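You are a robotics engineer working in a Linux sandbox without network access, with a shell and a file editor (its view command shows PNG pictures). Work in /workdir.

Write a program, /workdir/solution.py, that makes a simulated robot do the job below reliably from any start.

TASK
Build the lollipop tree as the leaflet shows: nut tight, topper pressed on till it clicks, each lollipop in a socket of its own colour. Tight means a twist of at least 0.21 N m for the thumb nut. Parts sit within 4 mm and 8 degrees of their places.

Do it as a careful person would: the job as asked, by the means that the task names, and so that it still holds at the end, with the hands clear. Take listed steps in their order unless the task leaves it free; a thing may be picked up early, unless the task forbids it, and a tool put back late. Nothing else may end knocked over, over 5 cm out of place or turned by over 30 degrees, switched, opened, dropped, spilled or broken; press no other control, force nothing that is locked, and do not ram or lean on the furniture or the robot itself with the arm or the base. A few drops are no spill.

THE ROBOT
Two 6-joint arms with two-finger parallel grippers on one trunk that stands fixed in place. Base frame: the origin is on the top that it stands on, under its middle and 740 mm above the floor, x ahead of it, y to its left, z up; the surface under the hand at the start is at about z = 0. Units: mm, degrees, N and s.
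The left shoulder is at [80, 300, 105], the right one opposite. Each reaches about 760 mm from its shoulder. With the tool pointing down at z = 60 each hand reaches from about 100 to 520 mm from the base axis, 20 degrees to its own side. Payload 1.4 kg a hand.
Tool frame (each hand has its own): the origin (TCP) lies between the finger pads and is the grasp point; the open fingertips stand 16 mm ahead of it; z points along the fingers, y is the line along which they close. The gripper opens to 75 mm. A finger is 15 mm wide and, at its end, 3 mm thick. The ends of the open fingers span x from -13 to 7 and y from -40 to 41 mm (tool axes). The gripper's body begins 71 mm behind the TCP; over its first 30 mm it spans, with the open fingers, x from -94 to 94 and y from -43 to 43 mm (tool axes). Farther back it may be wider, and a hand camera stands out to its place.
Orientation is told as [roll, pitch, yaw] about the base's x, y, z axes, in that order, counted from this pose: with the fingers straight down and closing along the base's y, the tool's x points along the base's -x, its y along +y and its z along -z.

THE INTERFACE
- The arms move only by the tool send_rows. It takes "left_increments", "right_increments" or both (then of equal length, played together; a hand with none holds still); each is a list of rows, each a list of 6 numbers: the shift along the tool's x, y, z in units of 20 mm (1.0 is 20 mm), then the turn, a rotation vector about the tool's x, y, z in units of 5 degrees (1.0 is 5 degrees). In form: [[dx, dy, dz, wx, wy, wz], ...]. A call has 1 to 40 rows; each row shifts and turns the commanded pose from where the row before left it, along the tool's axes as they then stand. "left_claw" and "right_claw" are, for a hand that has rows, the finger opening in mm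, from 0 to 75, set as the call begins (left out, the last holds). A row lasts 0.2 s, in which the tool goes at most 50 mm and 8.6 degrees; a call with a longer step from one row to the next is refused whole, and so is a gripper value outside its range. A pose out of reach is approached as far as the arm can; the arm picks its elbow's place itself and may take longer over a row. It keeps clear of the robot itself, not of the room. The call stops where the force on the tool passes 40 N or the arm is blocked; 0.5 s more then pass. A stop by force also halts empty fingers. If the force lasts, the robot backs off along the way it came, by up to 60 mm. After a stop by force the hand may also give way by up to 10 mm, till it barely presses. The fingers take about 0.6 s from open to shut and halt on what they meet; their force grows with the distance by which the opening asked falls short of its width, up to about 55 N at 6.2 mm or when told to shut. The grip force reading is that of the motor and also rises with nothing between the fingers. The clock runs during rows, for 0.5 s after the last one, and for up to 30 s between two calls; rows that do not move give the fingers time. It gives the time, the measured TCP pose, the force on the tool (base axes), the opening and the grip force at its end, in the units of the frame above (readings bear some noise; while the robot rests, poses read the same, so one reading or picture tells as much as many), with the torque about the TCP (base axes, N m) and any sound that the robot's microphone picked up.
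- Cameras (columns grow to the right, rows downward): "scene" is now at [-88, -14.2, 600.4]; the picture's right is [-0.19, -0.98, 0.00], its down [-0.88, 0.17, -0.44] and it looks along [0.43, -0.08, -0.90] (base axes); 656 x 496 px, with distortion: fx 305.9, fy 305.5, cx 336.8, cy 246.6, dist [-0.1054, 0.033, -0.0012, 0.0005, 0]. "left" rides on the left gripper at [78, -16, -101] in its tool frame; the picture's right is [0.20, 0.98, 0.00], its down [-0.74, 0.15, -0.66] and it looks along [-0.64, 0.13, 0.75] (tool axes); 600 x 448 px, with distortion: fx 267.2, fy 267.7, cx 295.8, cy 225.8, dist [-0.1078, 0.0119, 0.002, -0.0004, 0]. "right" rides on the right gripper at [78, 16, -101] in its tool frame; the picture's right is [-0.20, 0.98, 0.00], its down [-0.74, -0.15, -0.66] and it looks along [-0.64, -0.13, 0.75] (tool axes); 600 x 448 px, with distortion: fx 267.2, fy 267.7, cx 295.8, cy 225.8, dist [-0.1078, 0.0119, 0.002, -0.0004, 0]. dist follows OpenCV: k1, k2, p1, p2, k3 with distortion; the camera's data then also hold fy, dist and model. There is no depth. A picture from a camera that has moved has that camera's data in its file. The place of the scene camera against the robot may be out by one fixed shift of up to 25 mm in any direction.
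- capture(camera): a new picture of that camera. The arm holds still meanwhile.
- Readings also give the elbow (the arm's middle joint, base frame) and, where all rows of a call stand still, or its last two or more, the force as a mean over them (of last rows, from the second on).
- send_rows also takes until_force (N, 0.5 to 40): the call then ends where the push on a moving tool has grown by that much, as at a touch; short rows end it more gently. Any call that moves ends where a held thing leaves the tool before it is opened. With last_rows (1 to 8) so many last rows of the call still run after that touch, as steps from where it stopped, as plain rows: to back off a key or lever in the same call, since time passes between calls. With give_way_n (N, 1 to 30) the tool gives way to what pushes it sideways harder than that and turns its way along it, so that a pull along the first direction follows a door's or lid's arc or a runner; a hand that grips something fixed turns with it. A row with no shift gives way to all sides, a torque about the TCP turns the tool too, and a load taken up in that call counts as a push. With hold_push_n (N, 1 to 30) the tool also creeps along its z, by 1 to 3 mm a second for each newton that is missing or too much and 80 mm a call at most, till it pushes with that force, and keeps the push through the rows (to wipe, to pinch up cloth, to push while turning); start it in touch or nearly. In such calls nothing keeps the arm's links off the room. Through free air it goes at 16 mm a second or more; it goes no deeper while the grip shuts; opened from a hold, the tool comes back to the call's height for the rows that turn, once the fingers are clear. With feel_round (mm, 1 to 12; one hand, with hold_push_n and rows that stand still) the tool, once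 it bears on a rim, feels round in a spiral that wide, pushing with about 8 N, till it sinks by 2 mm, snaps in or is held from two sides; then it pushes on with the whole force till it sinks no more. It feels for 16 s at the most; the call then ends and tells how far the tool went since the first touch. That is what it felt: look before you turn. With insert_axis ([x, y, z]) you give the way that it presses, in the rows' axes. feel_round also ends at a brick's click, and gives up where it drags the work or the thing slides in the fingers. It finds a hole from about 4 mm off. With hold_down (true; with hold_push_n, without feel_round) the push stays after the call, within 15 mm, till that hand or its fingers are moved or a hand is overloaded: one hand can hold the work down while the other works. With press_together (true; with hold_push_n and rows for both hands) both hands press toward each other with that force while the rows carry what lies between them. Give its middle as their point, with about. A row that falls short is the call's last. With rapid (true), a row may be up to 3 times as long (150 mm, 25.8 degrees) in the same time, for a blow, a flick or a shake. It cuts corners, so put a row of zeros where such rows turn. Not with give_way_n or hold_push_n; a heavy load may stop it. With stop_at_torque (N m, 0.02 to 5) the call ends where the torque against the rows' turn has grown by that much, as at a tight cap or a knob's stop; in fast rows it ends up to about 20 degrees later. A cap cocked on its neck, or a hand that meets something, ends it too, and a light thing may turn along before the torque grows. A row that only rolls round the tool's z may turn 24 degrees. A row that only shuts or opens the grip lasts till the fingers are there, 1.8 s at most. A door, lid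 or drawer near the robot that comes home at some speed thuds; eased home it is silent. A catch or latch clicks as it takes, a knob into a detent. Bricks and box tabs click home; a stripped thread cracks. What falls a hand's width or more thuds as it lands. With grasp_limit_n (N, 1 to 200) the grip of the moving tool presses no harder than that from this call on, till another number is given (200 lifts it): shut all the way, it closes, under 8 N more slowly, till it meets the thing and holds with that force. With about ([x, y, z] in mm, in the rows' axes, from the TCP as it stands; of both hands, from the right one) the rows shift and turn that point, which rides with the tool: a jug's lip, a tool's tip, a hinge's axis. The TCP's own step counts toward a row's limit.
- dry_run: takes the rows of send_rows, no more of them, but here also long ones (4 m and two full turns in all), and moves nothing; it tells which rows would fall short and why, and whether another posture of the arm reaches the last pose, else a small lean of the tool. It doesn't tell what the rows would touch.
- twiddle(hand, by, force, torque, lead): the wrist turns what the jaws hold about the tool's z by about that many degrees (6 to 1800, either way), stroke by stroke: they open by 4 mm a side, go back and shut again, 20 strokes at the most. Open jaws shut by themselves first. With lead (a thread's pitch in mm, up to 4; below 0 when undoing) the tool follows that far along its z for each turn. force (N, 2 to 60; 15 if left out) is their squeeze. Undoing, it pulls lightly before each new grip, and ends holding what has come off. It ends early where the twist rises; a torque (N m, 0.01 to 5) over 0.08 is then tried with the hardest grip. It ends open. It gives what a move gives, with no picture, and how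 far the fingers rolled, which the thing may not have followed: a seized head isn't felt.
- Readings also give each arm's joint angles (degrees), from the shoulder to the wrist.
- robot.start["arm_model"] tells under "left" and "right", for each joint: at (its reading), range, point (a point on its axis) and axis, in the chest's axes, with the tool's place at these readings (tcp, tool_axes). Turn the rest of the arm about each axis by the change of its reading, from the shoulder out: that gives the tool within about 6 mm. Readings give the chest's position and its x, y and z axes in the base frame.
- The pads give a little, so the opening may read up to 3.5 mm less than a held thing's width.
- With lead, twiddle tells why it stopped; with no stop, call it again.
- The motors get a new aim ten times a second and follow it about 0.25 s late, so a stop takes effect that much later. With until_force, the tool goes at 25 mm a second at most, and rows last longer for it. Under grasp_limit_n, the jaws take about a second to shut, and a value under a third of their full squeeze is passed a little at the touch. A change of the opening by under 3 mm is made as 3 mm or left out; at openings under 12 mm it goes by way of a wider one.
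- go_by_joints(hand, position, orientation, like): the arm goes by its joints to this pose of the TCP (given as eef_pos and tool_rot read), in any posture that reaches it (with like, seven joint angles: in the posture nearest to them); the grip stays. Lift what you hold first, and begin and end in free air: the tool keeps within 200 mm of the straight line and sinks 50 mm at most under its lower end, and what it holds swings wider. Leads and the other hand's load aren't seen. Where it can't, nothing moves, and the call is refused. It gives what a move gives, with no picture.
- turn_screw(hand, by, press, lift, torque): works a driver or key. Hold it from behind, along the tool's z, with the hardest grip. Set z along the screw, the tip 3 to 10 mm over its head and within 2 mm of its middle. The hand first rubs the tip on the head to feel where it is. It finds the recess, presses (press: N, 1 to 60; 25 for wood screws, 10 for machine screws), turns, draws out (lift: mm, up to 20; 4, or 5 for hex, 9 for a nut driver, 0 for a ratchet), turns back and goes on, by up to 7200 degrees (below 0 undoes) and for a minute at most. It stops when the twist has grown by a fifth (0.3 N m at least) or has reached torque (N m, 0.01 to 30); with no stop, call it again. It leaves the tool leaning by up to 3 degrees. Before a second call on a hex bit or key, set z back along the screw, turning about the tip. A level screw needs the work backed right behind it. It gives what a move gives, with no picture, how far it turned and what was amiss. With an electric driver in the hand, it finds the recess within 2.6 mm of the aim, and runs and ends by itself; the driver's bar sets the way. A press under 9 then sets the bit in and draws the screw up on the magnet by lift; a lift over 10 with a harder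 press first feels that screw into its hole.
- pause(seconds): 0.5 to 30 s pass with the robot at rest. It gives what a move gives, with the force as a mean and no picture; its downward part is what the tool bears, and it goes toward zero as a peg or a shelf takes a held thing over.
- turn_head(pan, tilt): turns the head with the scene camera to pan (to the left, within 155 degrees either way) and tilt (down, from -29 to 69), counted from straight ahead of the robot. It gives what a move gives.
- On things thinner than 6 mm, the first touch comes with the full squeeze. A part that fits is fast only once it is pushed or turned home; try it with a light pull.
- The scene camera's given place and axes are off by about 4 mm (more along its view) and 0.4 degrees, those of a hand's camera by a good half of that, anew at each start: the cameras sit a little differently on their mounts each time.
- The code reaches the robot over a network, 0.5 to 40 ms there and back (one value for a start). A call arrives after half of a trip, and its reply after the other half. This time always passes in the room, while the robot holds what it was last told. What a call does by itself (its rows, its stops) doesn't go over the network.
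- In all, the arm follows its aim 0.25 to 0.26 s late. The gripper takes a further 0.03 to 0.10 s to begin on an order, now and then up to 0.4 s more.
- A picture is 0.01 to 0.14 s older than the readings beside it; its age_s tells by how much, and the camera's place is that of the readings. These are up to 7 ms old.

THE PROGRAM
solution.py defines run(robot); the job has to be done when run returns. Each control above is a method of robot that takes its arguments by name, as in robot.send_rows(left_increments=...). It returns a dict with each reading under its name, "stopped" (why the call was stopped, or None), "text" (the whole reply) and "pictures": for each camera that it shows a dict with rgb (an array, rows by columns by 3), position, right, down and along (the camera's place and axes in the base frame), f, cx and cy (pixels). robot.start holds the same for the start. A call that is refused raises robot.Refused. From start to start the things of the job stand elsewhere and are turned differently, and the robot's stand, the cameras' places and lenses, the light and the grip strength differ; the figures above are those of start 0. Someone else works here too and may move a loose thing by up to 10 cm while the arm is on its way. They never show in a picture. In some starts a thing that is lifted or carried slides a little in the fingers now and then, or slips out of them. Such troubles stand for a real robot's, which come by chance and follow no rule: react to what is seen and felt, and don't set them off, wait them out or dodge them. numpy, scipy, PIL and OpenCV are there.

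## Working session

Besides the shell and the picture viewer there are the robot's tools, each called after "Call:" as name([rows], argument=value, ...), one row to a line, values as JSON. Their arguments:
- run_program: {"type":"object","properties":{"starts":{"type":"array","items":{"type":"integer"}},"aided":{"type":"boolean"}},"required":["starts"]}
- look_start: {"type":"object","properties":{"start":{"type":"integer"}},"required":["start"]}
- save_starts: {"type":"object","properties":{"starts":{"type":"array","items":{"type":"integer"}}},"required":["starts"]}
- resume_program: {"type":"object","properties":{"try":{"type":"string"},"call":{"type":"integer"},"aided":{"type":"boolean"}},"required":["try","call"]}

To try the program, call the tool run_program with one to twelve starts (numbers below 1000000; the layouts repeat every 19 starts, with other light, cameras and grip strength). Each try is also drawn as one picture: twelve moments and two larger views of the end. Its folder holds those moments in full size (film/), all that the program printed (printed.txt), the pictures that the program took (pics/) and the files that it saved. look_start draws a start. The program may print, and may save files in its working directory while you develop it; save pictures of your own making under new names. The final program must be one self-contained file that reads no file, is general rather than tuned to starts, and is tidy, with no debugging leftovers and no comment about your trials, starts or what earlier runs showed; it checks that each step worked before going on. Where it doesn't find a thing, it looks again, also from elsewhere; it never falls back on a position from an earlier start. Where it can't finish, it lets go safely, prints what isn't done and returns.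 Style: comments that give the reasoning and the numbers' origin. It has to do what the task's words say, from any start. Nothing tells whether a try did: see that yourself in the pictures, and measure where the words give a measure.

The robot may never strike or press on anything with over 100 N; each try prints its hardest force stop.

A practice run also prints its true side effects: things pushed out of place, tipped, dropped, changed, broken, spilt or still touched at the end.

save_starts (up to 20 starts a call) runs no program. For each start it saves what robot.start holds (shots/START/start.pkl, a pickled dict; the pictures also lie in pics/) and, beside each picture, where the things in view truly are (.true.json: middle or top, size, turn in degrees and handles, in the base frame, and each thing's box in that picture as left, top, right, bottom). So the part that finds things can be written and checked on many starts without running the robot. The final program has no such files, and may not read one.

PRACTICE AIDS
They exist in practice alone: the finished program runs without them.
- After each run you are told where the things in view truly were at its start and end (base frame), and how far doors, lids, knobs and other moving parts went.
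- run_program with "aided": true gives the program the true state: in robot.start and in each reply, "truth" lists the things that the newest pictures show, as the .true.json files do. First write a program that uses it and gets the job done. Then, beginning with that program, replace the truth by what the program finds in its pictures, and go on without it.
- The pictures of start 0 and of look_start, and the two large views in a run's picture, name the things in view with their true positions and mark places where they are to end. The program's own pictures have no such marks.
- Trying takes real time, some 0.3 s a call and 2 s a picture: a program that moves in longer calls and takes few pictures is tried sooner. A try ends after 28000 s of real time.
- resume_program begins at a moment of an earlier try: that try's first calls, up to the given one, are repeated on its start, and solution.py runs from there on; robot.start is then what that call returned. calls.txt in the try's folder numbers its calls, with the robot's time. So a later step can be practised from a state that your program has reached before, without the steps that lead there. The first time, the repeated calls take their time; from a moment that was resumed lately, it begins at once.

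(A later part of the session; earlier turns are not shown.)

```bash
cd /workdir; cat src/50_parts.py src/60_fitting.py src/65_finding.py
```

```text
# ----------------------------------------------------------------------------------------------
# The kit. Sizes (mm) were measured in calibrated pictures of the parts.
# ----------------------------------------------------------------------------------------------

DIM = dict(head=13.0, twist0=12, twist1=24, twistr0=2.5, twistr1=5, stick=2.0, length=77.0,
           base_r=74, base_h=12, sleeve_r=14.2, sleeve_s=22, sleeve_l=45, nut_r=16, nut_h=13,
           ball=19.5, stem=5, cone0=39, foot=56, foot_r=13, large_r=82, small_r=52, disc_h=4, large_ring=70, small_ring=40,
           lean=15, socket_l=25, socket_r=5.5, hub_r=13, hub_h=13, rack_w=90, rack_s=140, rack_l=190, rack_h=25,
           leaf_w=420, leaf_h=300, leaf_lean=22)


def lollipop(colour):
    """Its origin is the head's middle; z runs down the stick."""
    D = DIM
    return Thing("lollipop", [ball((0, 0, 0), D['head'], colour), rod(Z * D['twist0'], Z * D['twist1'], D['twistr0'], colour, D['twistr1']),
                              rod(Z * D['twist1'], Z * D['length'], D['stick'], "white")], colour=colour)


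def topper():
    D = DIM
    return Thing("topper", [ball((0, 0, 0), D['ball'], "pink"), rod(Z * 19, Z * D['cone0'], D['stem'], "white"),
                            rod(Z * D['cone0'], Z * D['foot'], D['stem'], "white", D['foot_r'])], colour="pink")


def sleeve(kind):
    D = DIM
    return Thing(kind, [rod(0 * Z, Z * D['sleeve_s' if kind == "short sleeve" else 'sleeve_l'], D['sleeve_r'], "red")], colour="red")


def nut():
    D = DIM
    return Thing("nut", [rod(0 * Z, Z * D['nut_h'], D['nut_r'], "brass")], colour="brass")


def tier(kind):
    D = DIM
    size = kind.split()[0]
    colours = ("red", "yellow") * 4 if size == "large" else ("green", "purple", "orange") * 2
    solids = [rod(0 * Z, Z * D['disc_h'], D[size + '_r'], "white"), rod(Z * D['disc_h'], Z * D['hub_h'], D['hub_r'])]
    for k, colour in enumerate(colours):
        out = heading(np.array(360.0 * k / len(colours)))
        foot = out * D[size + '_ring'] + Z * D['disc_h']
        solids.append(rod(foot, foot + D['socket_l'] * unit(Z + out * np.tan(np.radians(D['lean']))), D['socket_r'], colour))
    return Thing(kind, solids, colour="white")


def base():
    D = DIM
    return Thing("base", [rod(0 * Z, Z * D['base_h'], D['base_r'], "red"), block(shift(Z * 65), (16, 10, 110)), rod(Z * 120, Z * 151, 4)], colour="red")


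def rack(length):
    D = DIM
    return Thing("rack", [block(shift(Z * D['rack_h'] / 2), (D['rack_s' if length < 160 else 'rack_l'], D['rack_w'], D['rack_h']), "pine")], colour="pine")


def leaflet():
    D = DIM
    return Thing("leaflet", [block(turn(1, D['leaf_lean']) @ shift((2, 0, D['leaf_h'] / 2)), (4, D['leaf_w'], D['leaf_h']), "white")], colour="white")


# ----------------------------------------------------------------------------------------------
# Laying a thing's shape over pictures
# ----------------------------------------------------------------------------------------------

# Each colour as a stretch in the plane of log(red / green) and log(green / blue), from its look in
# glare to its look in shade, and half the stretch's width. Lights and cameras shift it by 0.06.
COLOURS = {"red": ((0.65, 0.02), (1.6, 0.3), 0.24), "orange": ((0.68, 0.7), (0.72, 1.6), 0.2),
           "yellow": ((0.15, 0.85), (0.2, 1.9), 0.2), "brass": ((0.26, 0.9), (0.42, 1.7), 0.24),
           "green": ((-0.45, 0.55), (-0.8, 1.05), 0.24), "purple": ((0.25, -0.35), (0.6, -0.9), 0.2),
           "pink": ((0.5, -0.2), (0.85, -0.38), 0.14), "wood": ((0.16, 0.18), (0.34, 0.42), 0.12),
           "white": ((0.0, 0.0), (0.06, 0.1), 0.17), "pine": ((0.26, 0.42), (0.45, 0.65), 0.13)}


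def tint(rgb):
    logs = np.log(rgb.astype(np.float32) + 6)  # the 6 keeps the grain of dark pixels from counting as colour
    return logs[..., 0] - logs[..., 1], logs[..., 1] - logs[..., 2]


def likeness(tints, colour):
    """From 0 to 1, how well tints match a colour."""
    (a, b), (far_a, far_b), width = COLOURS[colour]
    a, b, da, db = tints[0] - a, tints[1] - b, far_a - a, far_b - b
    along = np.clip((a * da + b * db) / (da * da + db * db), 0, 1)
    return np.clip(2 - 1.5 * np.hypot(a - along * da, b - along * db) / width, 0, 1)


def contrast(inside, outside, colour):
    """From 0 to 1, how much two colours look like the two sides of the edge of a thing of this colour."""
    own = likeness(tint(inside), colour)
    if colour in ("white", "pine"):  # pale things differ from the table more in brightness than in tint
        channel = 2 if colour == "white" else 1
        return own * np.clip(np.log((inside[..., channel] + 6) / (outside[..., channel] + 6)) / 0.3, 0, 1)
    return np.clip(own - likeness(tint(outside), colour), 0, 1)


def outline(solid, eye, spacing):
    """Points on a solid's outline as seen from the eye, with outward directions; in the thing's frame."""
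    middle = solid.pose[:3, 3]
    ahead, distance = unit(middle - eye), norm(middle - eye)
    across = np.array(square_to(ahead))
    if solid.corners is None:
        n = max(12, int(2 * np.pi * solid.skin / spacing))
        out, lean = ring(1, 0, n)[:, :2] @ across, solid.skin / distance
        return middle + solid.skin * (out * np.sqrt(1 - lean**2) - ahead * lean), out
    rays = solid.corners - eye
    flat = rays @ across.T / np.maximum(rays @ ahead, 1)[:, None] * distance
    hull = cv2.convexHull(flat.astype(np.float32), returnPoints=False)[:, 0]
    hull = np.r_[hull, hull[0]]
    length = np.r_[0, np.cumsum(norm(np.diff(flat[hull], axis=0)))]
    n = int(np.clip(length[-1] / spacing, 12, 70))
    where = np.interp((np.arange(n) + 0.5) / n * length[-1], length, np.arange(len(hull)))
    a, b = solid.corners[hull[where.astype(int)]], solid.corners[hull[where.astype(int) + 1]]
    points = a + (b - a) * (where % 1)[:, None]
    out = unit(np.cross(b - a, points - eye))
    return points, out * np.sign(np.sum(out * (points - middle), 1))[:, None]


def hidden(points, eye, things):
    """For each point, whether one of the things stands between it and the eye."""
    steps = np.r_[1.5:20:2.5, 20:70:5, 70:260:9]
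    way = points[:, None] + unit(eye - points)[:, None] * np.minimum(steps, norm(eye - points)[:, None])[..., None]
    low, high, covered = way.min((0, 1)), way.max((0, 1)), np.zeros(len(points), bool)
    for thing in things:
        a, b = thing.bounds()
        if (a < high).all() and (b > low).all():
            covered |= (thing.distance(way) < -0.2).any(1)
    return covered


class Edges:
    """A thing's outline in one view, and where the picture shows an edge near each point of it."""

    def __init__(self, thing, view, reach, others):
        self.view, eye = view, carry(inverse(thing.pose), [view.eye])[0]
        scale = view.scale(thing.place)
        pieces = [(k, *outline(solid, eye, max(1.5, 2.5 / scale))) for k, solid in enumerate(thing.solids) if solid.colour]
        solid = np.concatenate([np.full(len(points), k) for k, points, _ in pieces])
        points, out = (np.concatenate([piece[k] for piece in pieces]) for k in (1, 2))
        placed, beside = carry(thing.pose, points), carry(thing.pose, points + 0.5 * out)
        shown = view.sees(placed)
        if shown.any():
            shown[shown] = ~hidden(beside[shown], view.eye, [thing, *others])
        self.solid, self.points = solid[shown], points[shown]
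        pixels = view.pixels(placed[shown])
        tangent = unit(view.pixels(placed + np.cross(beside - placed, unit(placed - view.eye)))[shown] - pixels)
        self.normal = tangent[:, ::-1] * [1, -1]
        self.normal *= np.sign(np.sum(self.normal * (view.pixels(beside[shown]) - pixels), 1))[:, None]
        self.pixels, self.strength = pixels, np.zeros(len(pixels))
        if len(pixels):
            self.search(thing, max(1.5, reach * scale), scale)

    def search(self, thing, reach, scale):
        """Colours are read every half pixel across the outline, and compared 2 px to either side."""
        n = int(np.ceil(2 * reach))
        offsets = np.arange(-n - 4, n + 5) / 2
        across = self.pixels[:, None] + self.normal[:, None] * offsets[:, None]
        rgb, free = sample(self.view.rgb, across).astype(np.float32), sample(self.view.free, across, False)
        inside, outside, score = rgb[:, :-8].copy(), rgb[:, 8:], np.zeros((len(rgb), 2 * n + 1))
        for k in np.unique(self.solid):
            solid, mine = thing.solids[k], self.solid == k
            if solid.corners is not None and solid.radius and solid.radius * scale < 2.5:
                inside[mine] = rgb[mine, 2:-6]  # a thin rod is narrower than that
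            score[mine] = contrast(inside[mine], outside[mine], solid.colour)
        # The edge lies where the colour changes fastest from the inner one to the outer one.
        slope = np.sum((rgb[:, 3:-5] - rgb[:, 5:-3]) * unit(inside - outside), -1)
        score *= free[:, :-8] * free[:, 8:]
        best = (score * np.sqrt(np.maximum(slope, 0)) / (1 + (offsets[4:-4] / reach) ** 2 / 2)).argmax(1)
        rows = np.arange(len(rgb))
        way = unit(inside[rows, best] - outside[rows, best])
        near = best[:, None] + np.arange(1, 8)
        drop = np.maximum(-np.diff(np.sum(rgb[rows[:, None], near] * way[:, None], -1)), 0) ** 2 + 1e-6
        found = np.sum(drop * (offsets[near[:, :-1]] + 0.25), 1) / drop.sum(1)
        self.pixels = self.pixels + self.normal * found[:, None]
        self.strength = score[rows, best] * np.clip(slope[rows, best] / 6, 0, 1)

    def misses(self, pose):
        return np.sum((self.view.pixels(carry(pose, self.points)) - self.pixels) * self.normal, 1)


class Fit:
    """The pose at which a thing's outline best meets the edges in some views.

    spread tells how far the present pose may be out: mm along and degrees about the given axes,
    through the thing's origin. share is, for each solid, the part of its visible outline that was
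    found, and count the number of outline points that it rests on.
    """

    def __init__(self, thing, views, spread, reaches=(5, 2.5, 1.2), others=(), axes=np.eye(4)):
        about = shift(thing.place) @ frame(np.zeros(3), axes[:3, 2], axes[:3, 0])
        rest, spread, x = inverse(about) @ thing.pose, np.array(spread, float), np.zeros(6)

        def posed(x):
            return about @ pose_of(x * spread) @ rest

        for reach in reaches:
            edges = [Edges(thing.at(posed(x)), view, reach, others) for view in views]

            def misses(x):
                pose = posed(x)
                return np.concatenate([np.zeros(0)] + [e.misses(pose) for e in edges])

            strength = np.concatenate([np.zeros(0)] + [e.strength for e in edges])
            # Neighbouring points share their errors, so a view counts as 25 of them at the most.
            weight = np.concatenate([np.zeros(0)] + [e.strength * min(1, 5 / np.sqrt(e.strength.sum() + 1)) for e in edges])
            wide = np.concatenate([np.zeros(0)] + [np.full(len(e.points), reach * e.view.scale(thing.place)) for e in edges])
            for narrowing in (0.6, 0.35, 0.2):
                tolerance = np.maximum(0.5, wide * narrowing)
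                trust = weight / tolerance / np.sqrt(1 + (misses(x) / tolerance) ** 2)
                x, covariance = least_squares(lambda x: np.r_[trust * misses(x), x], x, 1)
        self.pose, self.doubt = posed(x), np.sqrt(np.diag(covariance)) * spread
        solid = np.concatenate([np.zeros(0, int)] + [e.solid for e in edges])
        self.count = np.bincount(solid, minlength=len(thing.solids))
        met = (strength > 0.3) & (np.abs(misses(x)) < np.maximum(1.0, 0.6 * wide))
        self.share = np.bincount(solid, met, len(thing.solids)) / np.maximum(self.count, 1)
        self.quality, self.edges = met.sum() / max(len(met), 1), edges


# ----------------------------------------------------------------------------------------------
# Finding things
# ----------------------------------------------------------------------------------------------

CELL = 4.0
# Cells over all that the arms can reach, and somewhat more.
GRID = np.stack(np.meshgrid(np.arange(-200, 900, CELL), np.arange(-1000, 1000, CELL), [0.0], indexing="ij"), -1)[:, :, 0]

# How far a first guess may be out (see Fit), for a thing that rests on the table and for any other.
RESTING, LOOSE = (6, 6, 0.3, 0.2, 0.2, 6), (6, 6, 6, 6, 6, 6)


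def table_colour(view):
    """The median colour of the table's wood in a view."""
    rgb = view.rgb[::6, ::6][view.free[::6, ::6] > 0]
    wood = rgb[(likeness(tint(rgb), "wood") > 0.5) & (rgb[:, 0] > 45)]
    return np.median(wood if len(wood) > 50 else rgb, 0)


def stands_out(rgb, tints, colour, table):
    """From 0 to 1, how much pixels look like this colour rather than like the table."""
    if colour == "white":  # twice the wood's blue in the same light, and a third more in a shadow
        return likeness(tints, colour) * np.clip(np.log((rgb[..., 2] + 6) / (table[2] + 6)) / 0.25 - 1, 0, 1)
    if colour == "pine":  # yellower than the table by 0.2, and lighter
        yellower = np.clip((tints[1] - tint(table)[1]) / 0.1 - 0.4, 0, 1)
        return yellower * (tints[0] > 0.15) * (tints[1] < 0.75) * np.clip(rgb[..., 1] / table[1] * 3 - 2.2, 0, 1)
    return likeness(tints, colour)


def from_above(views, colours, z):
    """For each colour a map of the cells at this height: the share of the views that show it there."""
    points, weights = (GRID + Z * z).astype(np.float32), np.full(GRID.shape[:2], 0.02, np.float32)
    maps = np.zeros((len(colours),) + GRID.shape[:2], np.float32)
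    for view in views:
        rays = points - view.eye.astype(np.float32)
        pixels = view.lens.pixels(rays @ view.pose[:3, :3].astype(np.float32))
        shown = sample(view.free, pixels, False) > 0
        weight = unit(rays[shown])[:, 2] ** 2  # a flat view is easily blocked
        rgb = sample(view.rgb, pixels[shown]).astype(np.float32)
        tints, table = tint(rgb), table_colour(view)
        weights[shown] += weight
        for colour, share in zip(colours, maps):
            share[shown] += weight * stands_out(rgb, tints, colour, table)
    return maps / weights


def stencil(half, radius, yaw=0.0, rim=12.0):
    """A filter that answers 1 to a rounded rectangle with nothing of its colour in a rim round it."""
    n = int((norm(half) + radius + rim) / CELL) + 1
    cells = np.stack(np.meshgrid(*[np.arange(-n, n + 1) * CELL] * 2, [0.0], indexing="ij"), -1)[:, :, 0]
    out = Solid(turn(2, yaw), (*half, 1e4), radius, 0, None).distance(cells)
    inside, round_it = out < 0, (out > CELL) & (out < CELL + rim)
    return (inside / inside.sum() - round_it / round_it.sum()).astype(np.float32)


def best_place(shares, half, radius=0.0, yaws=(0,), rim=12.0, allowed=True):
    """The score and pose at which a map looks most like a rounded rectangle."""
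    best = (-1.0, None)
    for yaw in yaws:
        scores = cv2.filter2D(shares, -1, stencil(half, radius, yaw, rim), borderType=cv2.BORDER_CONSTANT) * allowed
        cell = np.unravel_index(scores.argmax(), scores.shape)
        if scores[cell] > best[0]:
            best = (scores[cell], shift(GRID[cell]) @ turn(2, yaw))
    return best


def nearest_views(views, point, most=6):
    shown = [view for view in views if view.sees(point)]
    return sorted(shown, key=lambda view: -view.scale(point) * np.sqrt(max(unit(view.eye - point)[2], 0)))[:most]


def turn_by_sockets(tier, views):
    """The tier turned about its axis till its sockets' colours match the pictures."""
    yaws = np.arange(-90, 90, 2.0)
    scores = np.zeros(len(yaws))
    for socket, view in product(tier.solids[2:], views):
        middles = carry(tier.pose @ turn(2, yaws), [socket.pose[:3, 3]])[:, 0]
        scores += likeness(tint(view.colours(middles)), socket.colour)
    return tier.at(tier.pose @ turn(2, yaws[ndimage.gaussian_filter1d(scores, 2, mode="wrap").argmax()]))


def sphere_of_directions(n):
    k = np.arange(n) + 0.5
    z = 1 - 2 * k / n
    return heading(k * 137.508) * np.sqrt(1 - z * z)[:, None] + Z * z[:, None]


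DIRECTIONS = sphere_of_directions(7000)  # 2.4 degrees apart: 3 mm at a stick's end


def stick_scores(thing, views, directions):
    """How well a white stick (or the topper's stem and foot) shows along each direction from the ball."""
    last = thing.solids[-1]
    along = np.linspace(26, last.pose[2, 3] + last.half[2] - 4, 8)
    scores = np.zeros(len(directions))
    for view in views:
        size = 2 * int((last.radius + 4) * view.scale(thing.place)) + 3
        blue = np.log(view.rgb[..., 2].astype(np.float32) + 6)
        ridge = cv2.morphologyEx(blue, cv2.MORPH_TOPHAT, np.ones((size, size), np.uint8))
        white = np.clip(ridge / 0.5, 0, 1) * likeness(tint(view.rgb), "white") * view.free
        points = thing.place + directions[:, None] * along[:, None]
        # Seen end on, a stick would be no more than the ball's own band or glint.
        clear = norm(np.cross(points - thing.place, unit(thing.place - view.eye))) > thing.solids[0].skin + 2
        scores += (sample(white.astype(np.float32), view.pixels(points)) * clear).mean(1)
        if thing.kind == "lollipop":
            scores += 0.3 * likeness(tint(view.colours(thing.place + 20 * directions)), thing.colour)
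    return scores / len(views)


def lying(thing, yaw):
    """A lollipop or the topper at rest on its ball and its other end."""
    last, height = thing.solids[-1], thing.solids[0].skin + 0.5  # the band stands 0.5 mm proud
    dip = np.degrees(np.arcsin((height - last.radius) / (last.pose[2, 3] + last.half[2])))
    return shift([*thing.place[:2], height]) @ turn(2, yaw) @ turn(1, 90 + dip)


def lies(thing):
    rest = lying(thing, bearing(thing.axis))
    return abs(rest[2, 3] - thing.place[2]) < 4 and angle(rest[:3, 2], thing.axis) < 5


def fit_stalked(thing, views, others):
    """Fits a lollipop or the topper, of which only the ball's place is roughly known."""
    low = thing.place[2] < thing.solids[0].skin + 7
    alone = Thing("ball", thing.solids[:1], shift([*thing.place[:2], thing.solids[0].skin + 0.5]) if low else thing.pose)
    fit = Fit(alone, views, (6, 6, 1 if low else 12, 1, 1, 1), (6, 2), others)
    if fit.quality < 0.2:
        return fit
    thing = thing.at(fit.pose)
    last = thing.solids[-1]
    tip = thing.place[2] + DIRECTIONS[:, 2] * (last.pose[2, 3] + last.half[2]) - last.radius * (thing.place[2] < 40)
    directions, tip = DIRECTIONS[(tip > -4) & (tip < 50)], tip[(tip > -4) & (tip < 50)]
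    axis = directions[(stick_scores(thing, views, directions) + 0.05 * (tip < 3)).argmax()]
    return refit(thing.at(frame(thing.place, axis, square_to(axis)[0])), views, others, (3, 1.5))


def refit(thing, views, others, reaches=(5, 2.5, 1.2)):
    """Fits a thing from near its pose, held to the table if it rests on that."""
    if thing.kind not in ("lollipop", "topper"):
        return Fit(thing, views, RESTING if thing.place[2] < 20 else (6, 6, 3, 1, 1, 6), reaches, others)
    if not lies(thing):
        fit = Fit(thing, views, (4, 4, 2, 3, 3, 5), reaches, others)
        if not lies(thing.at(fit.pose)):
            return fit
        thing = thing.at(fit.pose)
    return Fit(thing.at(lying(thing, bearing(thing.axis))), views, RESTING, reaches, others)


def belief(thing, fit):
    """From 0 to 1. A ball alone doesn't make a lollipop, nor a white disc a tier."""
    if fit.count.sum() < 12:
        return 0.0
    if thing.kind in ("lollipop", "topper"):
        # The white band takes a fifth of the ball's outline.
        return np.sqrt(min(1, fit.share[0] / 0.8) * fit.share[-1]) if len(fit.share) > 1 else 0.0
    if "tier" in thing.kind:
        return np.average(fit.share[2:], weights=fit.count[2:] + 1e-3)
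    return fit.quality


def find_large(thing, views, known, allowed):
    """Looks for the base, a tier, a rack or the leaflet; gives it posed, or None."""
    solid = thing.solids[0]
    for other in known:
        if other.kind in ("base", "large tier", "small tier", "rack"):
            allowed = allowed & (norm((GRID - other.place)[..., :2]) > 70)
    if thing.kind == "leaflet":
        # Its front edge is the line where white begins; further back its image spreads out.
        white = from_above(views, ["white"], 0)[0]
        rising = np.maximum(white - np.roll(ndimage.maximum_filter1d(white, 3, axis=0), 4, axis=0), 0)
        score, pose = best_place(rising, (6, solid.half[1]), yaws=range(-20, 21, 2), allowed=allowed)
        pose = pose @ shift((-5, 0, 0))
    else:
        shares = from_above(views, [thing.colour], 2 * solid.half[2])[0]
        yaws = range(0, 180, 6) if thing.kind == "rack" else [0]
        score, pose = best_place(shares, solid.half[:2], solid.radius, yaws, allowed=allowed)
    if score < 0.2:
        return None
    thing, views = thing.at(pose), nearest_views(views, pose[:3, 3] + 10 * Z, 8)
    if "tier" in thing.kind:
        thing = turn_by_sockets(thing, views)
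    fit = refit(thing, views, known, (8, 4, 2))
    return thing.at(fit.pose) if belief(thing, fit) > 0.3 else None


def find_small(wanted, views, known, allowed, heights=(13, 38, 60, 84)):
    """Looks for lollipops, sleeves, the nut and the topper; gives those found, the surest first.

    The heights are those of a head that lies, leans on a rack, or stands in one.
    """
    colours = sorted({"yellow" if thing.colour == "brass" else thing.colour for thing in wanted})
    leads = []
    for z in heights:
        for colour, shares in zip(colours, from_above(views, colours, z)):
            scores = cv2.filter2D(shares, -1, stencil((0, 0), 18 if colour == "pink" else 12.5, rim=8)) * allowed
            peaks = (scores > 0.22) & (scores == ndimage.maximum_filter(scores, 5))
            leads += [(score, colour, point + Z * z) for score, point in zip(scores[peaks], GRID[peaks])]
    found = []
    for score, colour, point in sorted(leads, key=lambda lead: -lead[0] - 0.15 * (lead[2][2] < 20)):
        others, near = known + [thing for _, thing in found], nearest_views(views, point)
        # Colour that known things of that colour account for is no lead.
        alike = [Thing("", solids, thing.pose) for thing in others
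                 for solids in [[s for s in thing.solids if s.colour == colour or s.colour == "brass" == thing.colour]] if solids]
        rays = [point + unit(point - view.eye) * np.arange(-110, 111, 5.0)[:, None] for view in near]
        if not near or np.mean([any(thing.distance(ray).min() < 4 for thing in alike) for ray in rays]) > 0.6:
            continue
        guesses = []
        for thing in {t.name: t for t in wanted if t.colour == colour or (t.colour, colour) == ("brass", "yellow")}.values():
            if thing.kind in ("lollipop", "topper"):
                fits = [fit_stalked(thing.at(shift(point)), near, others)]
            else:
                fits = [refit(thing.at(shift(point * [1, 1, 0])), near, others, (8, 3, 1.2))] if point[2] < 40 else []
            guesses += [(belief(thing, fit), thing.at(fit.pose)) for fit in fits]
        if guesses and max(guess[0] for guess in guesses) > 0.45:
            found.append(max(guesses, key=lambda guess: guess[0]))
    return sorted(found, key=lambda guess: -guess[0])
```

```bash
cd /workdir; cat dev/lib.py dev/joint.py dev/joint2.py dev/dims.py dev/hook.py dev/exp_survey.py dev/mock.py dev/build.sh; cat /tmp/t.py; ls /tmp/*.pkl | head -80; ls runs
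```

```text
import glob,pickle,time,sys,os
for _f in sorted(glob.glob('/workdir/src/*.py')): exec(compile(open(_f).read(),_f,'exec'))
np.set_printoptions(linewidth=200,suppress=True,precision=2)
def readlog(run):
    run=run if '/' in run else '/workdir/runs/'+run
    L=pickle.load(open(run+'/log.pkl','rb')); files=sorted(glob.glob(run+'/pics/*.png'),key=lambda f:int(os.path.basename(f).split('_')[0]))
    for c in L[0][2]['pictures']: L[0][2]['pictures'][c]['file']=f'{run}/pics/000_{c}.png'
    files=[f for f in files if not os.path.basename(f).startswith('000')]
    for n,kw,r in L[1:]:
        for c in (r.get('pictures') or {}):
            f=files.pop(0); assert f.endswith(c+'.png'),(f,c); r['pictures'][c]['file']=f
    return L
def pic(p): return dict(p,rgb=cv2.imread(p['file'])[...,::-1].copy())
class _R: pass
def survey(run,cal=True):
    L=readlog(run); R=_R(); R.start=L[0][2]; arms=[Arm(R,n) for n in('left','right')]; V=[];S=[];head=Head(R);truth={}
    for n,kw,r in L[1:]:
        if n=='capture':
            c=kw['camera']
            if c=='scene': S.append(View(pic(r['pictures'][c]),head))
            else: V.append(View(pic(r['pictures'][c]),arms[c=='right']))
        else:
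            for a in arms: a.note(r)
        for t in r.get('truth') or []: truth[(t['name'],)+tuple(t['centre'])]=t
    if cal:
        f=f'/tmp/cal3_{run}.pkl'
        if not os.path.exists(f): print('miss',calibrate(arms,head,V+S).round(2),end=' '); pickle.dump([(a.zeros,a.mount) for a in arms]+[head.mount],open(f,'wb'))
        for a,(z,m) in zip(arms,pickle.load(open(f,'rb'))[:2]): a.zeros,a.mount,a.doubt=z,m,0
        head.mount=pickle.load(open(f,'rb'))[2]
        for v in V+S: v.correct()
    return arms,V,S,list(truth.values())
def save(rows,f='/tmp/a.png'):
    rows=[np.hstack([np.pad(i,((0,max(j.shape[0] for j in r)-i.shape[0]),(0,0),(0,0))) for i in r]) for r in rows if len(r)]; w=max(r.shape[1] for r in rows)
    cv2.imwrite(f,np.vstack([np.pad(r,((0,0),(0,w-r.shape[1]),(0,0))) for r in rows])[...,::-1])
def tile(L,n,f='/tmp/a.png'): save([L[i:i+n] for i in range(0,len(L),n)],f)
def ortho(V,z,x0,x1,y0,y1,s,fn=None):
    xs=np.arange(x1,x0,-1/s); ys=np.arange(y1,y0,-1/s)
    P=np.stack(np.broadcast_arrays(xs[:,None],ys[None,:],float(z)),-1); L=[]
    for v in V:
        uv=v.pixels(P); im=sample(fn(v) if fn else v.rgb,uv).astype(np.float32); im[sample(v.free,uv,False)==0]=np.nan; L.append(im)
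    import warnings; warnings.simplefilter('ignore')
    return np.nan_to_num(np.nanmedian(L,0))
def label(im,t,p=(4,14)): im=np.ascontiguousarray(im); cv2.putText(im,str(t),p,0,.45,(0,255,255)); return im
def show(t,v,size=300,half=None,reach=1.5,others=(),text='',at=None):
    a,b=t.bounds(); c=(a+b)/2 if at is None else at; half=half or norm(b-a)/2; u=v.pixels(c); s=size/2/(half*v.scale(c)*1.1)
    im=cv2.warpAffine(v.rgb,np.array([[s,0,size/2-s*u[0]],[0,s,size/2-s*u[1]]]),(size,size),flags=cv2.INTER_CUBIC)
    if reach:
        e=Edges(t,v,reach,others)
        for p,q,w in zip(v.pixels(carry(t.pose,e.points)),e.pixels,e.strength):
            cv2.circle(im,tuple(((p-u)*s+size/2).round().astype(int).tolist()),1,(0,255,255) if w>.3 else (0,0,255),-1)
            if w>.3: cv2.circle(im,tuple(((q-u)*s+size/2).round().astype(int).tolist()),0,(255,255,255),-1); cv2.line(im,tuple(((p-u)*s+size/2).round().astype(int).tolist()),tuple(((q-u)*s+size/2).round().astype(int).tolist()),(0,255,0))
    return label(im,text)
exec(open('/workdir/dev/lib.py').read())
def make(kind,colour,pose,h):
    t={'lollipop':lambda:lollipop(colour),'topper':topper,'nut':nut,'base':base,'leaflet':leaflet,'rack':lambda:rack(2*h)}.get(kind,lambda:(tier if 'tier' in kind else sleeve)(kind))()
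    return t.at(pose)
def centre(t): return t.place+t.axis*{'lollipop':32,'short sleeve':11,'long sleeve':22.5,'large tier':15,'small tier':15}.get(t.kind,0)
def versus(things,T):
    E=[]
    for t in things:
        c=[np.array(u['centre'])-centre(t) for u in T if u['name']==t.name]
        if c and min(norm(np.array(c)))<25: E.append(np.r_[centre(t),-min(c,key=norm)])
    return np.array(E)
SP=np.array(([2.5]*6+[2.5]*3+[.3]*3)*2+[15.]*3+[.4]*3)
def refine(arms,head,views,things,reaches=(8,5,3,2,1.5),verbose=False):
    given=np.array([v.given for v in views]); q=np.array([v.q if v.on_hand else np.zeros(6) for v in views])
    def cams(x):
        e=x*SP; P=mounted(given,e[24:])
        for a,o in zip(arms,e[:24].reshape(2,12)):
            m=[v.owner is a for v in views]; P[m]=forward(q[m]+o[:6],a.side)@mounted(given[m],o[6:])
        return P
    x=np.r_[arms[0].zeros,arms[0].mount,arms[1].zeros,arms[1].mount,head.mount]/SP
    for reach in reaches:
        E=[(k,i,Edges(t,v,reach,())) for k,t in enumerate(things) for i,v in enumerate(views) if v.sees(t.place) and v.scale(t.place)>.38]
        E=[(k,i,e) for k,i,e in E if e.strength.sum()>5]
        K=np.concatenate([np.full(len(e.points),k) for k,i,e in E]); I=np.concatenate([np.full(len(e.points),i) for k,i,e in E])
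        W=np.concatenate([e.strength*min(1,4/np.sqrt(e.strength.sum()+1)) for k,i,e in E]); sc=np.concatenate([np.full(len(e.points),e.view.scale(things[k].place)) for k,i,e in E])
        P,N,U=(np.concatenate([getattr(e,a) for k,i,e in E]) for a in('points','normal','pixels'))
        g=W>.1; K,I,W,P,N,U,sc=(a[g] for a in(K,I,W,P,N,U,sc))
        spread=np.array([(30,30,.3,.2,.2,30) if t.kind not in('lollipop','topper') or lies(t) else (30,30,30,30,30,30) for t in things])
        T0=np.array([t.pose for t in things]); y=np.zeros((len(things),6))
        hand=np.array([v.on_hand for v in views])[I]; lenses=[(np.array([v.owner is o for v in views])[I],[v for v in views if v.owner is o][0].lens) for o in(*arms,head)]
        def posed(y): return np.array([shift(T[:3,3])@pose_of(s)@shift(-T[:3,3])@T for T,s in zip(T0,y*spread)])
        def res(x,y):
            M=(inverse(cams(x))[:,None]@posed(y))[I,K]; p=np.einsum('nij,nj->ni',M[:,:3,:3],P)+M[:,:3,3]; u=np.zeros_like(U)
            for m,l in lenses: u[m]=l.pixels(p[m])
            return np.sum((u-U)*N,1)
        for nar in(.6,.3):
            r=res(x,y); tol=np.maximum(.5,reach*sc*nar); w=W/tol/np.sqrt(1+(r/tol)**2)
            J=np.zeros((len(r),30+y.size))
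            for j in range(30): J[:,j]=(res(x+np.eye(30)[j]*1e-3,y)-r)/1e-3
            for j in range(6): J[np.arange(len(r)),30+K*6+j]=(res(x,y+np.eye(6)[j]*1e-4)-r)/1e-4
            J*=w[:,None]; H=J.T@J+np.eye(J.shape[1]); d=np.linalg.solve(H,J.T@(w*r)+np.r_[x,y.ravel()]); x=x-d[:30]; y=y-d[30:].reshape(-1,6)
        for t,T in zip(things,posed(y)): t.pose=T
        e=x*SP
        for a,o in zip(arms,e[:24].reshape(2,12)): a.zeros,a.mount=o[:6],o[6:]
        head.mount=e[24:]
        for v in views: v.correct()
    r=res(x,y)
    return np.median(abs(r[hand])),np.median(abs(r[~hand])),np.sqrt(np.diag(np.linalg.inv(H)))[:30]*SP,(K,I,W,P,N,U,r)
if __name__=='__main__':
  for k in range(12):
    arms,V,S,T=survey(f'006_start{k}'); th=[make(*t) for t in pickle.load(open(f'/tmp/things{k}.pkl','rb')) if t[0] not in('leaflet','rack')]
    for t in th:
        if t.kind=='lollipop' and t.place[2]<22: t.pose=lying(t,bearing(t.axis))
    E0=versus(th,T); t0=time.time(); a,b,sd,_=refine(arms,S[0].owner,V+S,th); E=versus(th,T)
    print(k,round(time.time()-t0,1),a.round(2),b.round(2),'before',np.median(E0[:,3:],0),E0[:,3:].std(0),'after',np.median(E[:,3:],0),E[:,3:].std(0),S[0].owner.mount)
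    print('    ',np.r_[arms[0].zeros,arms[0].mount[:3]].round(1),np.r_[arms[1].zeros,arms[1].mount[:3]].round(1))
    pickle.dump([(a.zeros,a.mount) for a in arms]+[S[0].owner.mount],open(f'/tmp/cal4_{k}.pkl','wb')); pickle.dump([(t.kind,t.colour,t.pose,0) for t in th],open(f'/tmp/things4_{k}.pkl','wb'))
  print(sd)
exec(open('/workdir/dev/joint.py').read().split("\nif __"+"name__")[0])
NA=26
def fk2(q,side,e):
    T=shift(arm_foot(side)+e[12:15])@pose_of(np.r_[0,0,0,e[15:17],0]); L=np.array(LINKS,float)
    L[1,2]+=e[17]; L[2,2]+=e[18]; L[3,2]+=e[19]
    q=q+e[:6]+sag(q,side)*e[20:26]
    for k,(ax,l) in enumerate(zip(JOINT_AXES,L)): T=T@turn(ax,q[...,k])@shift(l)
    return T
def refine2(arms,head,views,things,SP,x,T=None,reaches=(6,4,2.5,1.5)):
    given=np.array([v.given for v in views]); q=np.array([v.q if v.on_hand else np.zeros(6) for v in views]); n=len(SP)
    def cams(x):
        e=x*SP; P=mounted(given,e[2*NA:])
        for a,o in zip(arms,e[:2*NA].reshape(2,NA)):
            m=[v.owner is a for v in views]; P[m]=fk2(q[m],a.side,o)@mounted(given[m],o[6:12])
        return P
    x=x/SP
    for reach in reaches:
        for v,P in zip(views,cams(x)): v.pose=P
        E=[(k,i,Edges(t,v,reach,())) for k,t in enumerate(things) for i,v in enumerate(views) if v.sees(t.place) and v.scale(t.place)>.38]
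        E=[(k,i,e) for k,i,e in E if e.strength.sum()>5]
        K=np.concatenate([np.full(len(e.points),k) for k,i,e in E]); I=np.concatenate([np.full(len(e.points),i) for k,i,e in E])
        W=np.concatenate([e.strength*min(1,4/np.sqrt(e.strength.sum()+1)) for k,i,e in E]); sc=np.concatenate([np.full(len(e.points),e.view.scale(things[k].place)) for k,i,e in E])
        P,N,U=(np.concatenate([getattr(e,a) for k,i,e in E]) for a in('points','normal','pixels'))
        g=W>.1; K,I,W,P,N,U,sc=(a[g] for a in(K,I,W,P,N,U,sc))
        spread=np.array([(30,30,.1,.1,.1,30) if t.kind not in('lollipop','topper') or lies(t) else (30,30,30,30,30,30) for t in things])
        for t in things:
            if t.kind in('lollipop','topper'):
                if lies(t): t.pose=t.pose.copy(); R=lying(t,bearing(t.axis)); t.pose=frame(R[:3,3],R[:3,2],t.pose[:3,0])
            else: t.pose=shift(t.place*[1,1,0])@turn(2,bearing(t.pose[:3,0]))
        T0=np.array([t.pose for t in things]); y=np.zeros((len(things),6))
        hand=np.array([v.on_hand for v in views])[I]; lenses=[(np.array([v.owner is o for v in views])[I],[v for v in views if v.owner is o][0].lens) for o in(*arms,head)]
        def posed(y): return np.array([shift(T[:3,3])@pose_of(s)@shift(-T[:3,3])@T for T,s in zip(T0,y*spread)])
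        def res(x,y):
            M=(inverse(cams(x))[:,None]@posed(y))[I,K]; p=np.einsum('nij,nj->ni',M[:,:3,:3],P)+M[:,:3,3]; u=np.zeros_like(U)
            for m,l in lenses: u[m]=l.pixels(p[m])
            return np.sum((u-U)*N,1)
        for nar in(.6,.3):
            r=res(x,y); tol=np.maximum(.5,reach*sc*nar); w=W/tol/np.sqrt(1+(r/tol)**2)
            J=np.zeros((len(r),n+y.size))
            for j in range(n): J[:,j]=(res(x+np.eye(n)[j]*1e-3,y)-r)/1e-3
            for j in range(6): J[np.arange(len(r)),n+K*6+j]=(res(x,y+np.eye(6)[j]*1e-4)-r)/1e-4
            J*=w[:,None]; H=J.T@J+np.eye(J.shape[1]); d=np.linalg.solve(H,J.T@(w*r)+np.r_[x,y.ravel()]); x=x-d[:n]; y=y-d[n:].reshape(-1,6)
        for t,T in zip(things,posed(y)): t.pose=T
    for v,P_ in zip(views,cams(x)): v.pose=P_
    r=res(x,y)
    return x*SP,np.median(abs(r[hand])),np.median(abs(r[~hand])),np.sqrt(np.diag(np.linalg.inv(H)))[:n]*SP
def rigid(E):
    A=np.c_[np.r_[np.c_[np.ones(len(E)),np.zeros(len(E)),-E[:,1],E[:,0]],np.c_[np.zeros(len(E)),np.ones(len(E)),E[:,0],E[:,1]]]]; b=np.r_[E[:,3],E[:,4]]; w=np.ones(len(b))
    for _ in range(5): s=np.linalg.lstsq(A*w[:,None],b*w,rcond=None)[0]; w=1/np.sqrt(1+(A@s-b)**2)
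    return s*[1,1,57.3,1000],np.median(abs(A@s-b))
if __name__=='__main__':
  for name,ex in(('none',[1e-3]*14),('foot',[8,8,3]+[1e-3]*11),('all',[8,8,3,.5,.5,2,2,1]+[.5]*6)):
   print(name); R=[]
   for k in (1,3,6,8,10,11):
    arms,V,S,T=survey(f'006_start{k}'); th=[make(*t) for t in pickle.load(open(f'/tmp/things4_{k}.pkl','rb'))]; c=pickle.load(open(f'/tmp/cal4_{k}.pkl','rb'))
    SP=np.array(([2.5]*6+[2.5]*3+[.3]*3+ex)*2+[15.]*3+[.4]*3); x=np.r_[c[0][0],c[0][1],np.zeros(14),c[1][0],c[1][1],np.zeros(14),c[2]]
    x,a,b,sd=refine2(arms,S[0].owner,V+S,th,SP,x); s,m=rigid(versus(th,T))
    print(k,a.round(3),b.round(2),s.round(1),m.round(2),x[[0,NA]].round(1),x[-6:].round(1),x[12:NA if name=='all' else 15].round(1),x[NA+12:2*NA if name=='all' else NA+15].round(1))
exec(open('/workdir/dev/joint2.py').read().split("\nif __"+"name__")[0])
src=open('/tmp/t.py').read(); exec(src[src.index('def detect'):src.index('def centre')])
from scipy.optimize import least_squares as lsq
EX=[8,8,3,.5,1,2,2,1]+[.5]*6
SPX=np.array(([2.5]*6+[2.5]*3+[.3]*3+EX)*2+[15.]*3+[.4]*3)
def state(k):
    arms,V,S,T=survey(f'006_start{k}'); th=[make(*t) for t in pickle.load(open(f'/tmp/things4_{k}.pkl','rb'))]; c=pickle.load(open(f'/tmp/cal4_{k}.pkl','rb'))
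    x=np.r_[c[0][0],c[0][1],np.zeros(14),c[1][0],c[1][1],np.zeros(14),c[2]]
    x,a,b,sd=refine2(arms,S[0].owner,V+S,th,SPX,x)
    tp,out,F=detect(V+S); print(k,a.round(3),len(out),len(F),' '.join(f"{t.name[:4]}:{b:.2f}" for b,t in F[-7:]),[round(b,2) for b,t in F if t.kind=='topper'])
    return arms,V,S,T,out+[t for b,t in F],x
def support(s,n): return n@s.pose[:3,3]+s.skin if s.corners is None else (n@s.corners.T).max(1)
def planes(t,views,reach,others):
    R=[]
    for v in views:
        if not v.sees(t.place+5*Z) or v.scale(t.place)<(.75 if t.kind not in('leaflet','rack') else .5): continue
        e=Edges(t,v,reach,others); g=e.strength>.4
        if g.sum()<5: continue
        u,N=e.pixels[g],e.normal[g]; r=v.rays(u); n=unit(np.cross(r,v.rays(u+N[:,::-1]*[1,-1]))); n*=np.sign(np.sum(n*(v.rays(u+N)-r),1))[:,None]
        R.append(np.c_[n@t.pose[:3,:3],n@(v.eye-t.place),e.solid[g],np.full(g.sum(),v.scale(t.place))])
    return np.concatenate(R) if R else np.zeros((0,6))
if __name__=='__main__':
    ST=[state(k) for k in (0,2,6,8,9,10)]
    groups={'lollipop':'head twist0 twist1 twistr0 twistr1 stick length','topper':'ball stem cone0 foot foot_r','nut':'nut_r nut_h','sleeve':'sleeve_r sleeve_s sleeve_l','tier':'large_r small_r disc_h large_ring small_ring lean socket_l socket_r','base':'base_r base_h','rack':'rack_w rack_s rack_l rack_h','leaflet':'leaf_w leaf_h leaf_lean'}
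    for g,names in groups.items():
        names=names.split()
        for reach in ((12,5,2) if g in('leaflet','rack') else (4,2,1.5)):
            D=[]
            for arms,V,S,T,th,x in ST:
                for i,t in enumerate(th):
                    if g in t.kind and (g!='lollipop' or lies(t)):
                        t2=make(t.kind,t.colour,t.pose,t.solids[0].half[0]); 
                        if g=='topper' and t.place[2]<26: t2.pose=lying(t2,bearing(t.axis))
                        t2.pose=refit(t2,nearest_views(V,t.place+5*Z,10),(),(reach,reach/2)).pose; th[i]=t2; D.append((t2,planes(t2,V,reach,[o for o in th if o is not t2])))
            def res(p):
                DIM.update(zip(names,p)); r=[]
                for t,R in D:
                    m=make(t.kind,t.colour,t.pose,t.solids[0].half[0]); e=np.zeros(len(R))
                    for s in np.unique(R[:,4]).astype(int): e[R[:,4]==s]=support(m.solids[s],R[R[:,4]==s,:3])
                    e=e-R[:,3]
                    if len(R)>3:
                        nw=R[:,:3]@t.pose[:3,:3].T; w=1/(1+(E0[id(t)]/.7)**2) if id(t) in E0 else np.ones(len(e)); E0.setdefault(id(t),e.copy()); e=e-nw[:,:2]@np.linalg.lstsq(nw[:,:2]*w[:,None],e*w,rcond=None)[0]
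                    r.append(e)
                return np.concatenate(r)
            E0={}; p0=np.array([DIM[n] for n in names],float); res(p0)
            o=lsq(res,p0,loss='cauchy',f_scale=.4,diff_step=1e-3,max_nfev=15); r=res(o.x)
        print(g,len(D),len(r),np.median(abs(r)).round(2),dict(zip(names,o.x.round(1).tolist())))
    pickle.dump(DIM,open('/tmp/dim.pkl','wb'))


# ---- dev only ----
import pickle as _pk, time as _tm
np.set_printoptions(linewidth=200, suppress=True, precision=1)
class Spy:
    def __init__(s, robot):
        s._r = robot; s.start = robot.start; s.Refused = robot.Refused; s.n = 0; s.log = [('start', {}, s._lite(robot.start))]; s.truth = robot.start.get('truth'); s.t0=_tm.time()
    def _lite(s, r):
        r = dict(r)
        if r.get('pictures'): r['pictures'] = {k: {a: b for a, b in p.items() if a != 'rgb'} for k, p in r['pictures'].items()}
        return r
    def __getstate__(s): return {}
    def __getattr__(s, name):
        if name.startswith('_'): raise AttributeError(name)
        def call(**kw):
            r = getattr(s._r, name)(**kw); s.n += 1; s.log.append((name, kw, s._lite(r)))
            if r.get('truth'): s.truth = r['truth']
            return r
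        return call
    def dump(s): _pk.dump(s.log, open('log.pkl', 'wb'))

def run(robot):
    robot = Spy(robot)
    try: survey(robot)
    finally: robot.dump()

def survey(robot):
    arms = [Arm(robot, n) for n in ('left', 'right')]
    for a in arms:
        a.sweep([np.r_[a.q[0], a.q[1] - 25, a.q[2:]], np.array([a.q[0], -25, 75, 65, 0, 0])])
    S = []
    for pan in (40, -40, 0):
        robot.turn_head(pan=pan, tilt=55)
        S.append(View(robot.capture(camera='scene')['pictures']['scene']))
    v = S[-1]; rgb = v.rgb.astype(float); red = ((rgb[..., 0] > 1.9 * rgb[..., 1]) & (rgb[..., 0] > 1.9 * rgb[..., 2]) & (rgb[..., 0] > 40)).astype(np.uint8)
    red = cv2.morphologyEx(red, cv2.MORPH_CLOSE, np.ones((7, 7)))
    d = cv2.distanceTransform(red, cv2.DIST_L2, 5); i, j = np.unravel_index(d.argmax(), d.shape)
    b = v.at_height(np.array([j, i]), 10); print('base', b)
    room = trunk() + [Thing('wall', [block(shift((0, b[1] + 595 + 500, 0)), (4000, 1000, 4000))], np.eye(4)), Thing('wall', [block(shift((720 + 500, 0, 0)), (1000, 4000, 4000))], np.eye(4)),
        Thing('leaflet', [block(shift((b[0] + 190, b[1], 0)) @ turn(1, 22) @ shift((100, 0, 160)), (200, 480, 320))], np.eye(4)),
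        Thing('things', [block(shift((500, 0, 0)), (2000, 3000, 200)), rod((b[0], b[1], 0), (b[0], b[1], 160), 50)], np.eye(4))]
    cells = np.array([(x, y, 10) for x in np.arange(30, 680, 40) for y in np.arange(b[1] - 620, b[1] + 620, 40) if not (x > b[0] + 215 and abs(y - b[1]) < 215)])
    count = np.zeros(len(cells)); rng = np.random.default_rng(0); V = []
    for a in arms:
        other = arms[1 - arms.index(a)]
        def sp(): return Space(a, room + [other.as_thing()])
        v0 = View(robot.capture(camera=a.name)['pictures'][a.name], a); V.append(v0)
        q = rng.uniform([-110, -30, 40, 30, -45, -110], [110, 60, 130, 82, 45, 110], (12000, 6))
        C = forward(q, a.side) @ v0.mount
        k = (spare(q) > 5) & (C[:, 2, 2] < -.65) & (C[:, 2, 3] < 400); q, C = q[k], C[k]
        k = sp().gap(q) > 15; q, C = q[k][:700], C[k][:700]
        P = carry(inverse(C), cells); seen = sample(v0.free, v0.lens.pixels(P), False) * np.clip((650 - norm(P)) / 250, 0, 1) * (norm(P) < 1.7 * C[:, 2, 3:])
        mine = 1 / (1 + np.exp(-a.side * cells[:, 1] / 80)); chosen = []; count = np.zeros(len(cells))
        for n in range(12):
            gain = seen @ (mine * (0.6 ** count + .02))
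            if chosen: gain = gain * np.minimum(1, norm((q[:, None] - q[chosen]) / [50, 30, 30, 25, 30, 70]).min(1) / 1.5)
            chosen.append(gain.argmax()); count += seen[chosen[-1]]
        print(a.name, len(q), 'cover', np.percentile(count[mine > .5], [0, 5, 50]), _tm.time() - robot.t0)
        home = a.q.copy()
        while chosen:
            k = min(chosen, key=lambda k: norm((q[k] - a.q) * [1, 1, 1, 1, 1, 1])); chosen.remove(k)
            try: sp().go(q[k])
            except Trouble as e: print(e); continue
            V.append(View(robot.capture(camera=a.name)['pictures'][a.name], a))
        sp().go(np.array([0, -25, 75, 65, 0, 0]))
    print('t', a.reply['clock'], _tm.time() - robot.t0)
    print(calibrate(arms, V), [(a.zeros, a.mount) for a in arms], _tm.time() - robot.t0)
    import os; print(os.path.exists('/workdir/dev/hook.py'), os.getcwd())
import pickle,sys,time
class Mock:
    """kinematic stand-in that shows the start's pictures"""
    class Refused(Exception): pass
    def __init__(s,n,G):
        s.G=G; s.start=pickle.load(open(f'/workdir/shots/{n}/start.pkl','rb')); s.r=dict(s.start); s.T={h:G['read_pose'](s.start,h) for h in('left','right')}; s.r['clock']=0
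        s.M={h:G['inverse'](s.T[h])@G['frame'](s.start['pictures'][h]['position'],s.start['pictures'][h]['along'],s.start['pictures'][h]['right']) for h in s.T}
    def send_rows(s,**k):
        G=s.G; np=G['np']
        for h in s.T:
            rows=k.get(h+'_increments',[]); assert len(rows)<=40
            for r in rows:
                r=np.array(r)*[20,20,20,5,5,5]; assert G['norm'](r[:3])<50 and G['norm'](r[3:])<8.6,r
                s.T[h]=s.T[h]@G['pose_of'](r); s.r['clock']+=.2
                assert G['spare'](G['backward'](s.T[h],1 if h=='left' else -1))>-2
            s.r[h+'_eef_pos']=s.T[h][:3,3].copy(); s.r[h+'_tool_rot']=G['Rotation'].from_matrix((s.T[h]@G['TOOL_DOWN'])[:3,:3]).as_euler('xyz',degrees=True)
            if h+'_claw' in k: s.r[h+'_opening']=k[h+'_claw']
        s.r['clock']+=.5; s.r['stopped']=None; s.r['text']=''
        return dict(s.r)
    def turn_head(s,**k): return dict(s.r)
    def capture(s,camera):
        p=dict(s.start['pictures'][camera])
        if camera in s.T:
            C=s.T[camera]@s.M[camera]; p.update(position=C[:3,3],right=C[:3,0],down=C[:3,1],along=C[:3,2])
        return {'pictures':{camera:p}}
if __name__=='__main__':
    import os; G={}; exec(open('/workdir/solution.py').read(),G); G['calibrate']=lambda *a:0; os.chdir('/tmp')
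    for n in sys.argv[1:]: G['run'](Mock(int(n),G))
#!/bin/bash
# build.sh [dev files...]
cd /workdir; cat src/*.py > solution.py; for f in "$@"; do cat dev/$f >> solution.py; done; python -c "import ast;ast.parse(open('solution.py').read())" && wc -l solution.py
exec(open('/workdir/dev/lib.py').read())
def detect(W):
    sc,tp=best_place(from_above(W,['wood'],0)[0],(417,620),yaws=range(-6,7,2),rim=40)
    allowed=(np.abs(carry(inverse(tp),GRID)[...,:2])<[417,620]).all(-1)
    known=trunk(); out=[]
    for th in (base(),leaflet(),tier('large tier'),tier('small tier'),rack(190),rack(140)):
        r=find_large(th,W,known,allowed)
        if r is None: print('no',th.name); continue
        known.append(r); out.append(r)
        if r.kind=='leaflet': p=carry(inverse(r.pose),GRID); allowed=allowed&~((p[...,0]>-8)&(abs(p[...,1])<210))
    F=find_small([lollipop(c) for c in('red','yellow','green','purple','orange')]+[topper(),nut(),sleeve('short sleeve'),sleeve('long sleeve')],W,known,allowed)
    return tp,out,F
def centre(t):
    return t.place+t.axis*{'lollipop':32,'short sleeve':11,'long sleeve':22.5,'large tier':15,'small tier':15}.get(t.kind,0)
if __name__=='__main__':
  for k in range(12):
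    arms,V,S,T=survey(f'006_start{k}'); t=time.time()
    tp,out,F=detect(V+S)
    print(k,round(time.time()-t,1),tp[:2,3],bearing(tp[:3,0]).round(),[(o.name,o.place[:2].round().tolist(),bearing(o.pose[:3,0]).round().item()) for o in out if o.kind in('base','leaflet')])
    print('   ',len(F),' '.join(f"{t.name[:8]}:{b:.2f}"+('' if t.kind!='lollipop' or lies(t) else f'(z{t.place[2]:.0f},{t.axis[2]:.2f})') for b,t in F))
    pickle.dump([(t.kind,t.colour,t.pose,t.solids[0].half[0]) for t in out+[t for b,t in F]],open(f'/tmp/things{k}.pkl','wb'))
/tmp/ba2_003_start0.pkl
/tmp/ba2_003_start19.pkl
/tmp/ba_003_start0.pkl
/tmp/ba_003_start19.pkl
/tmp/cal2_006_start0.pkl
/tmp/cal2_006_start1.pkl
/tmp/cal2_006_start10.pkl
/tmp/cal2_006_start11.pkl
/tmp/cal2_006_start2.pkl
/tmp/cal2_006_start3.pkl
/tmp/cal2_006_start4.pkl
/tmp/cal2_006_start5.pkl
/tmp/cal2_006_start6.pkl
/tmp/cal2_006_start7.pkl
/tmp/cal2_006_start8.pkl
/tmp/cal2_006_start9.pkl
/tmp/cal3_006_start0.pkl
/tmp/cal3_006_start1.pkl
/tmp/cal3_006_start10.pkl
/tmp/cal3_006_start11.pkl
/tmp/cal3_006_start2.pkl
/tmp/cal3_006_start3.pkl
/tmp/cal3_006_start4.pkl
/tmp/cal3_006_start5.pkl
/tmp/cal3_006_start6.pkl
/tmp/cal3_006_start7.pkl
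/tmp/cal3_006_start8.pkl
/tmp/cal3_006_start9.pkl
/tmp/cal4_0.pkl
/tmp/cal4_1.pkl
/tmp/cal4_10.pkl
/tmp/cal4_11.pkl
/tmp/cal4_2.pkl
/tmp/cal4_3.pkl
/tmp/cal4_4.pkl
/tmp/cal4_5.pkl
/tmp/cal4_6.pkl
/tmp/cal4_7.pkl
/tmp/cal4_8.pkl
/tmp/cal4_9.pkl
/tmp/cal_003_start0.pkl
/tmp/cal_003_start19.pkl
/tmp/cal_004_start3.pkl
/tmp/grip.pkl
/tmp/log.pkl
/tmp/things0.pkl
/tmp/things1.pkl
/tmp/things10.pkl
/tmp/things11.pkl
/tmp/things2.pkl
/tmp/things3.pkl
/tmp/things4.pkl
/tmp/things4_0.pkl
/tmp/things4_1.pkl
/tmp/things4_10.pkl
/tmp/things4_11.pkl
/tmp/things4_2.pkl
/tmp/things4_3.pkl
/tmp/things4_4.pkl
/tmp/things4_5.pkl
/tmp/things4_6.pkl
/tmp/things4_7.pkl
/tmp/things4_8.pkl
/tmp/things4_9.pkl
/tmp/things5.pkl
/tmp/things6.pkl
/tmp/things7.pkl
/tmp/things8.pkl
/tmp/things9.pkl
002_start0
003_start0
003_start19
004_start3
005_start3
006_start0
006_start1
006_start10
006_start11
006_start2
006_start3
006_start4
006_start5
006_start6
006_start7
006_start8
006_start9
```

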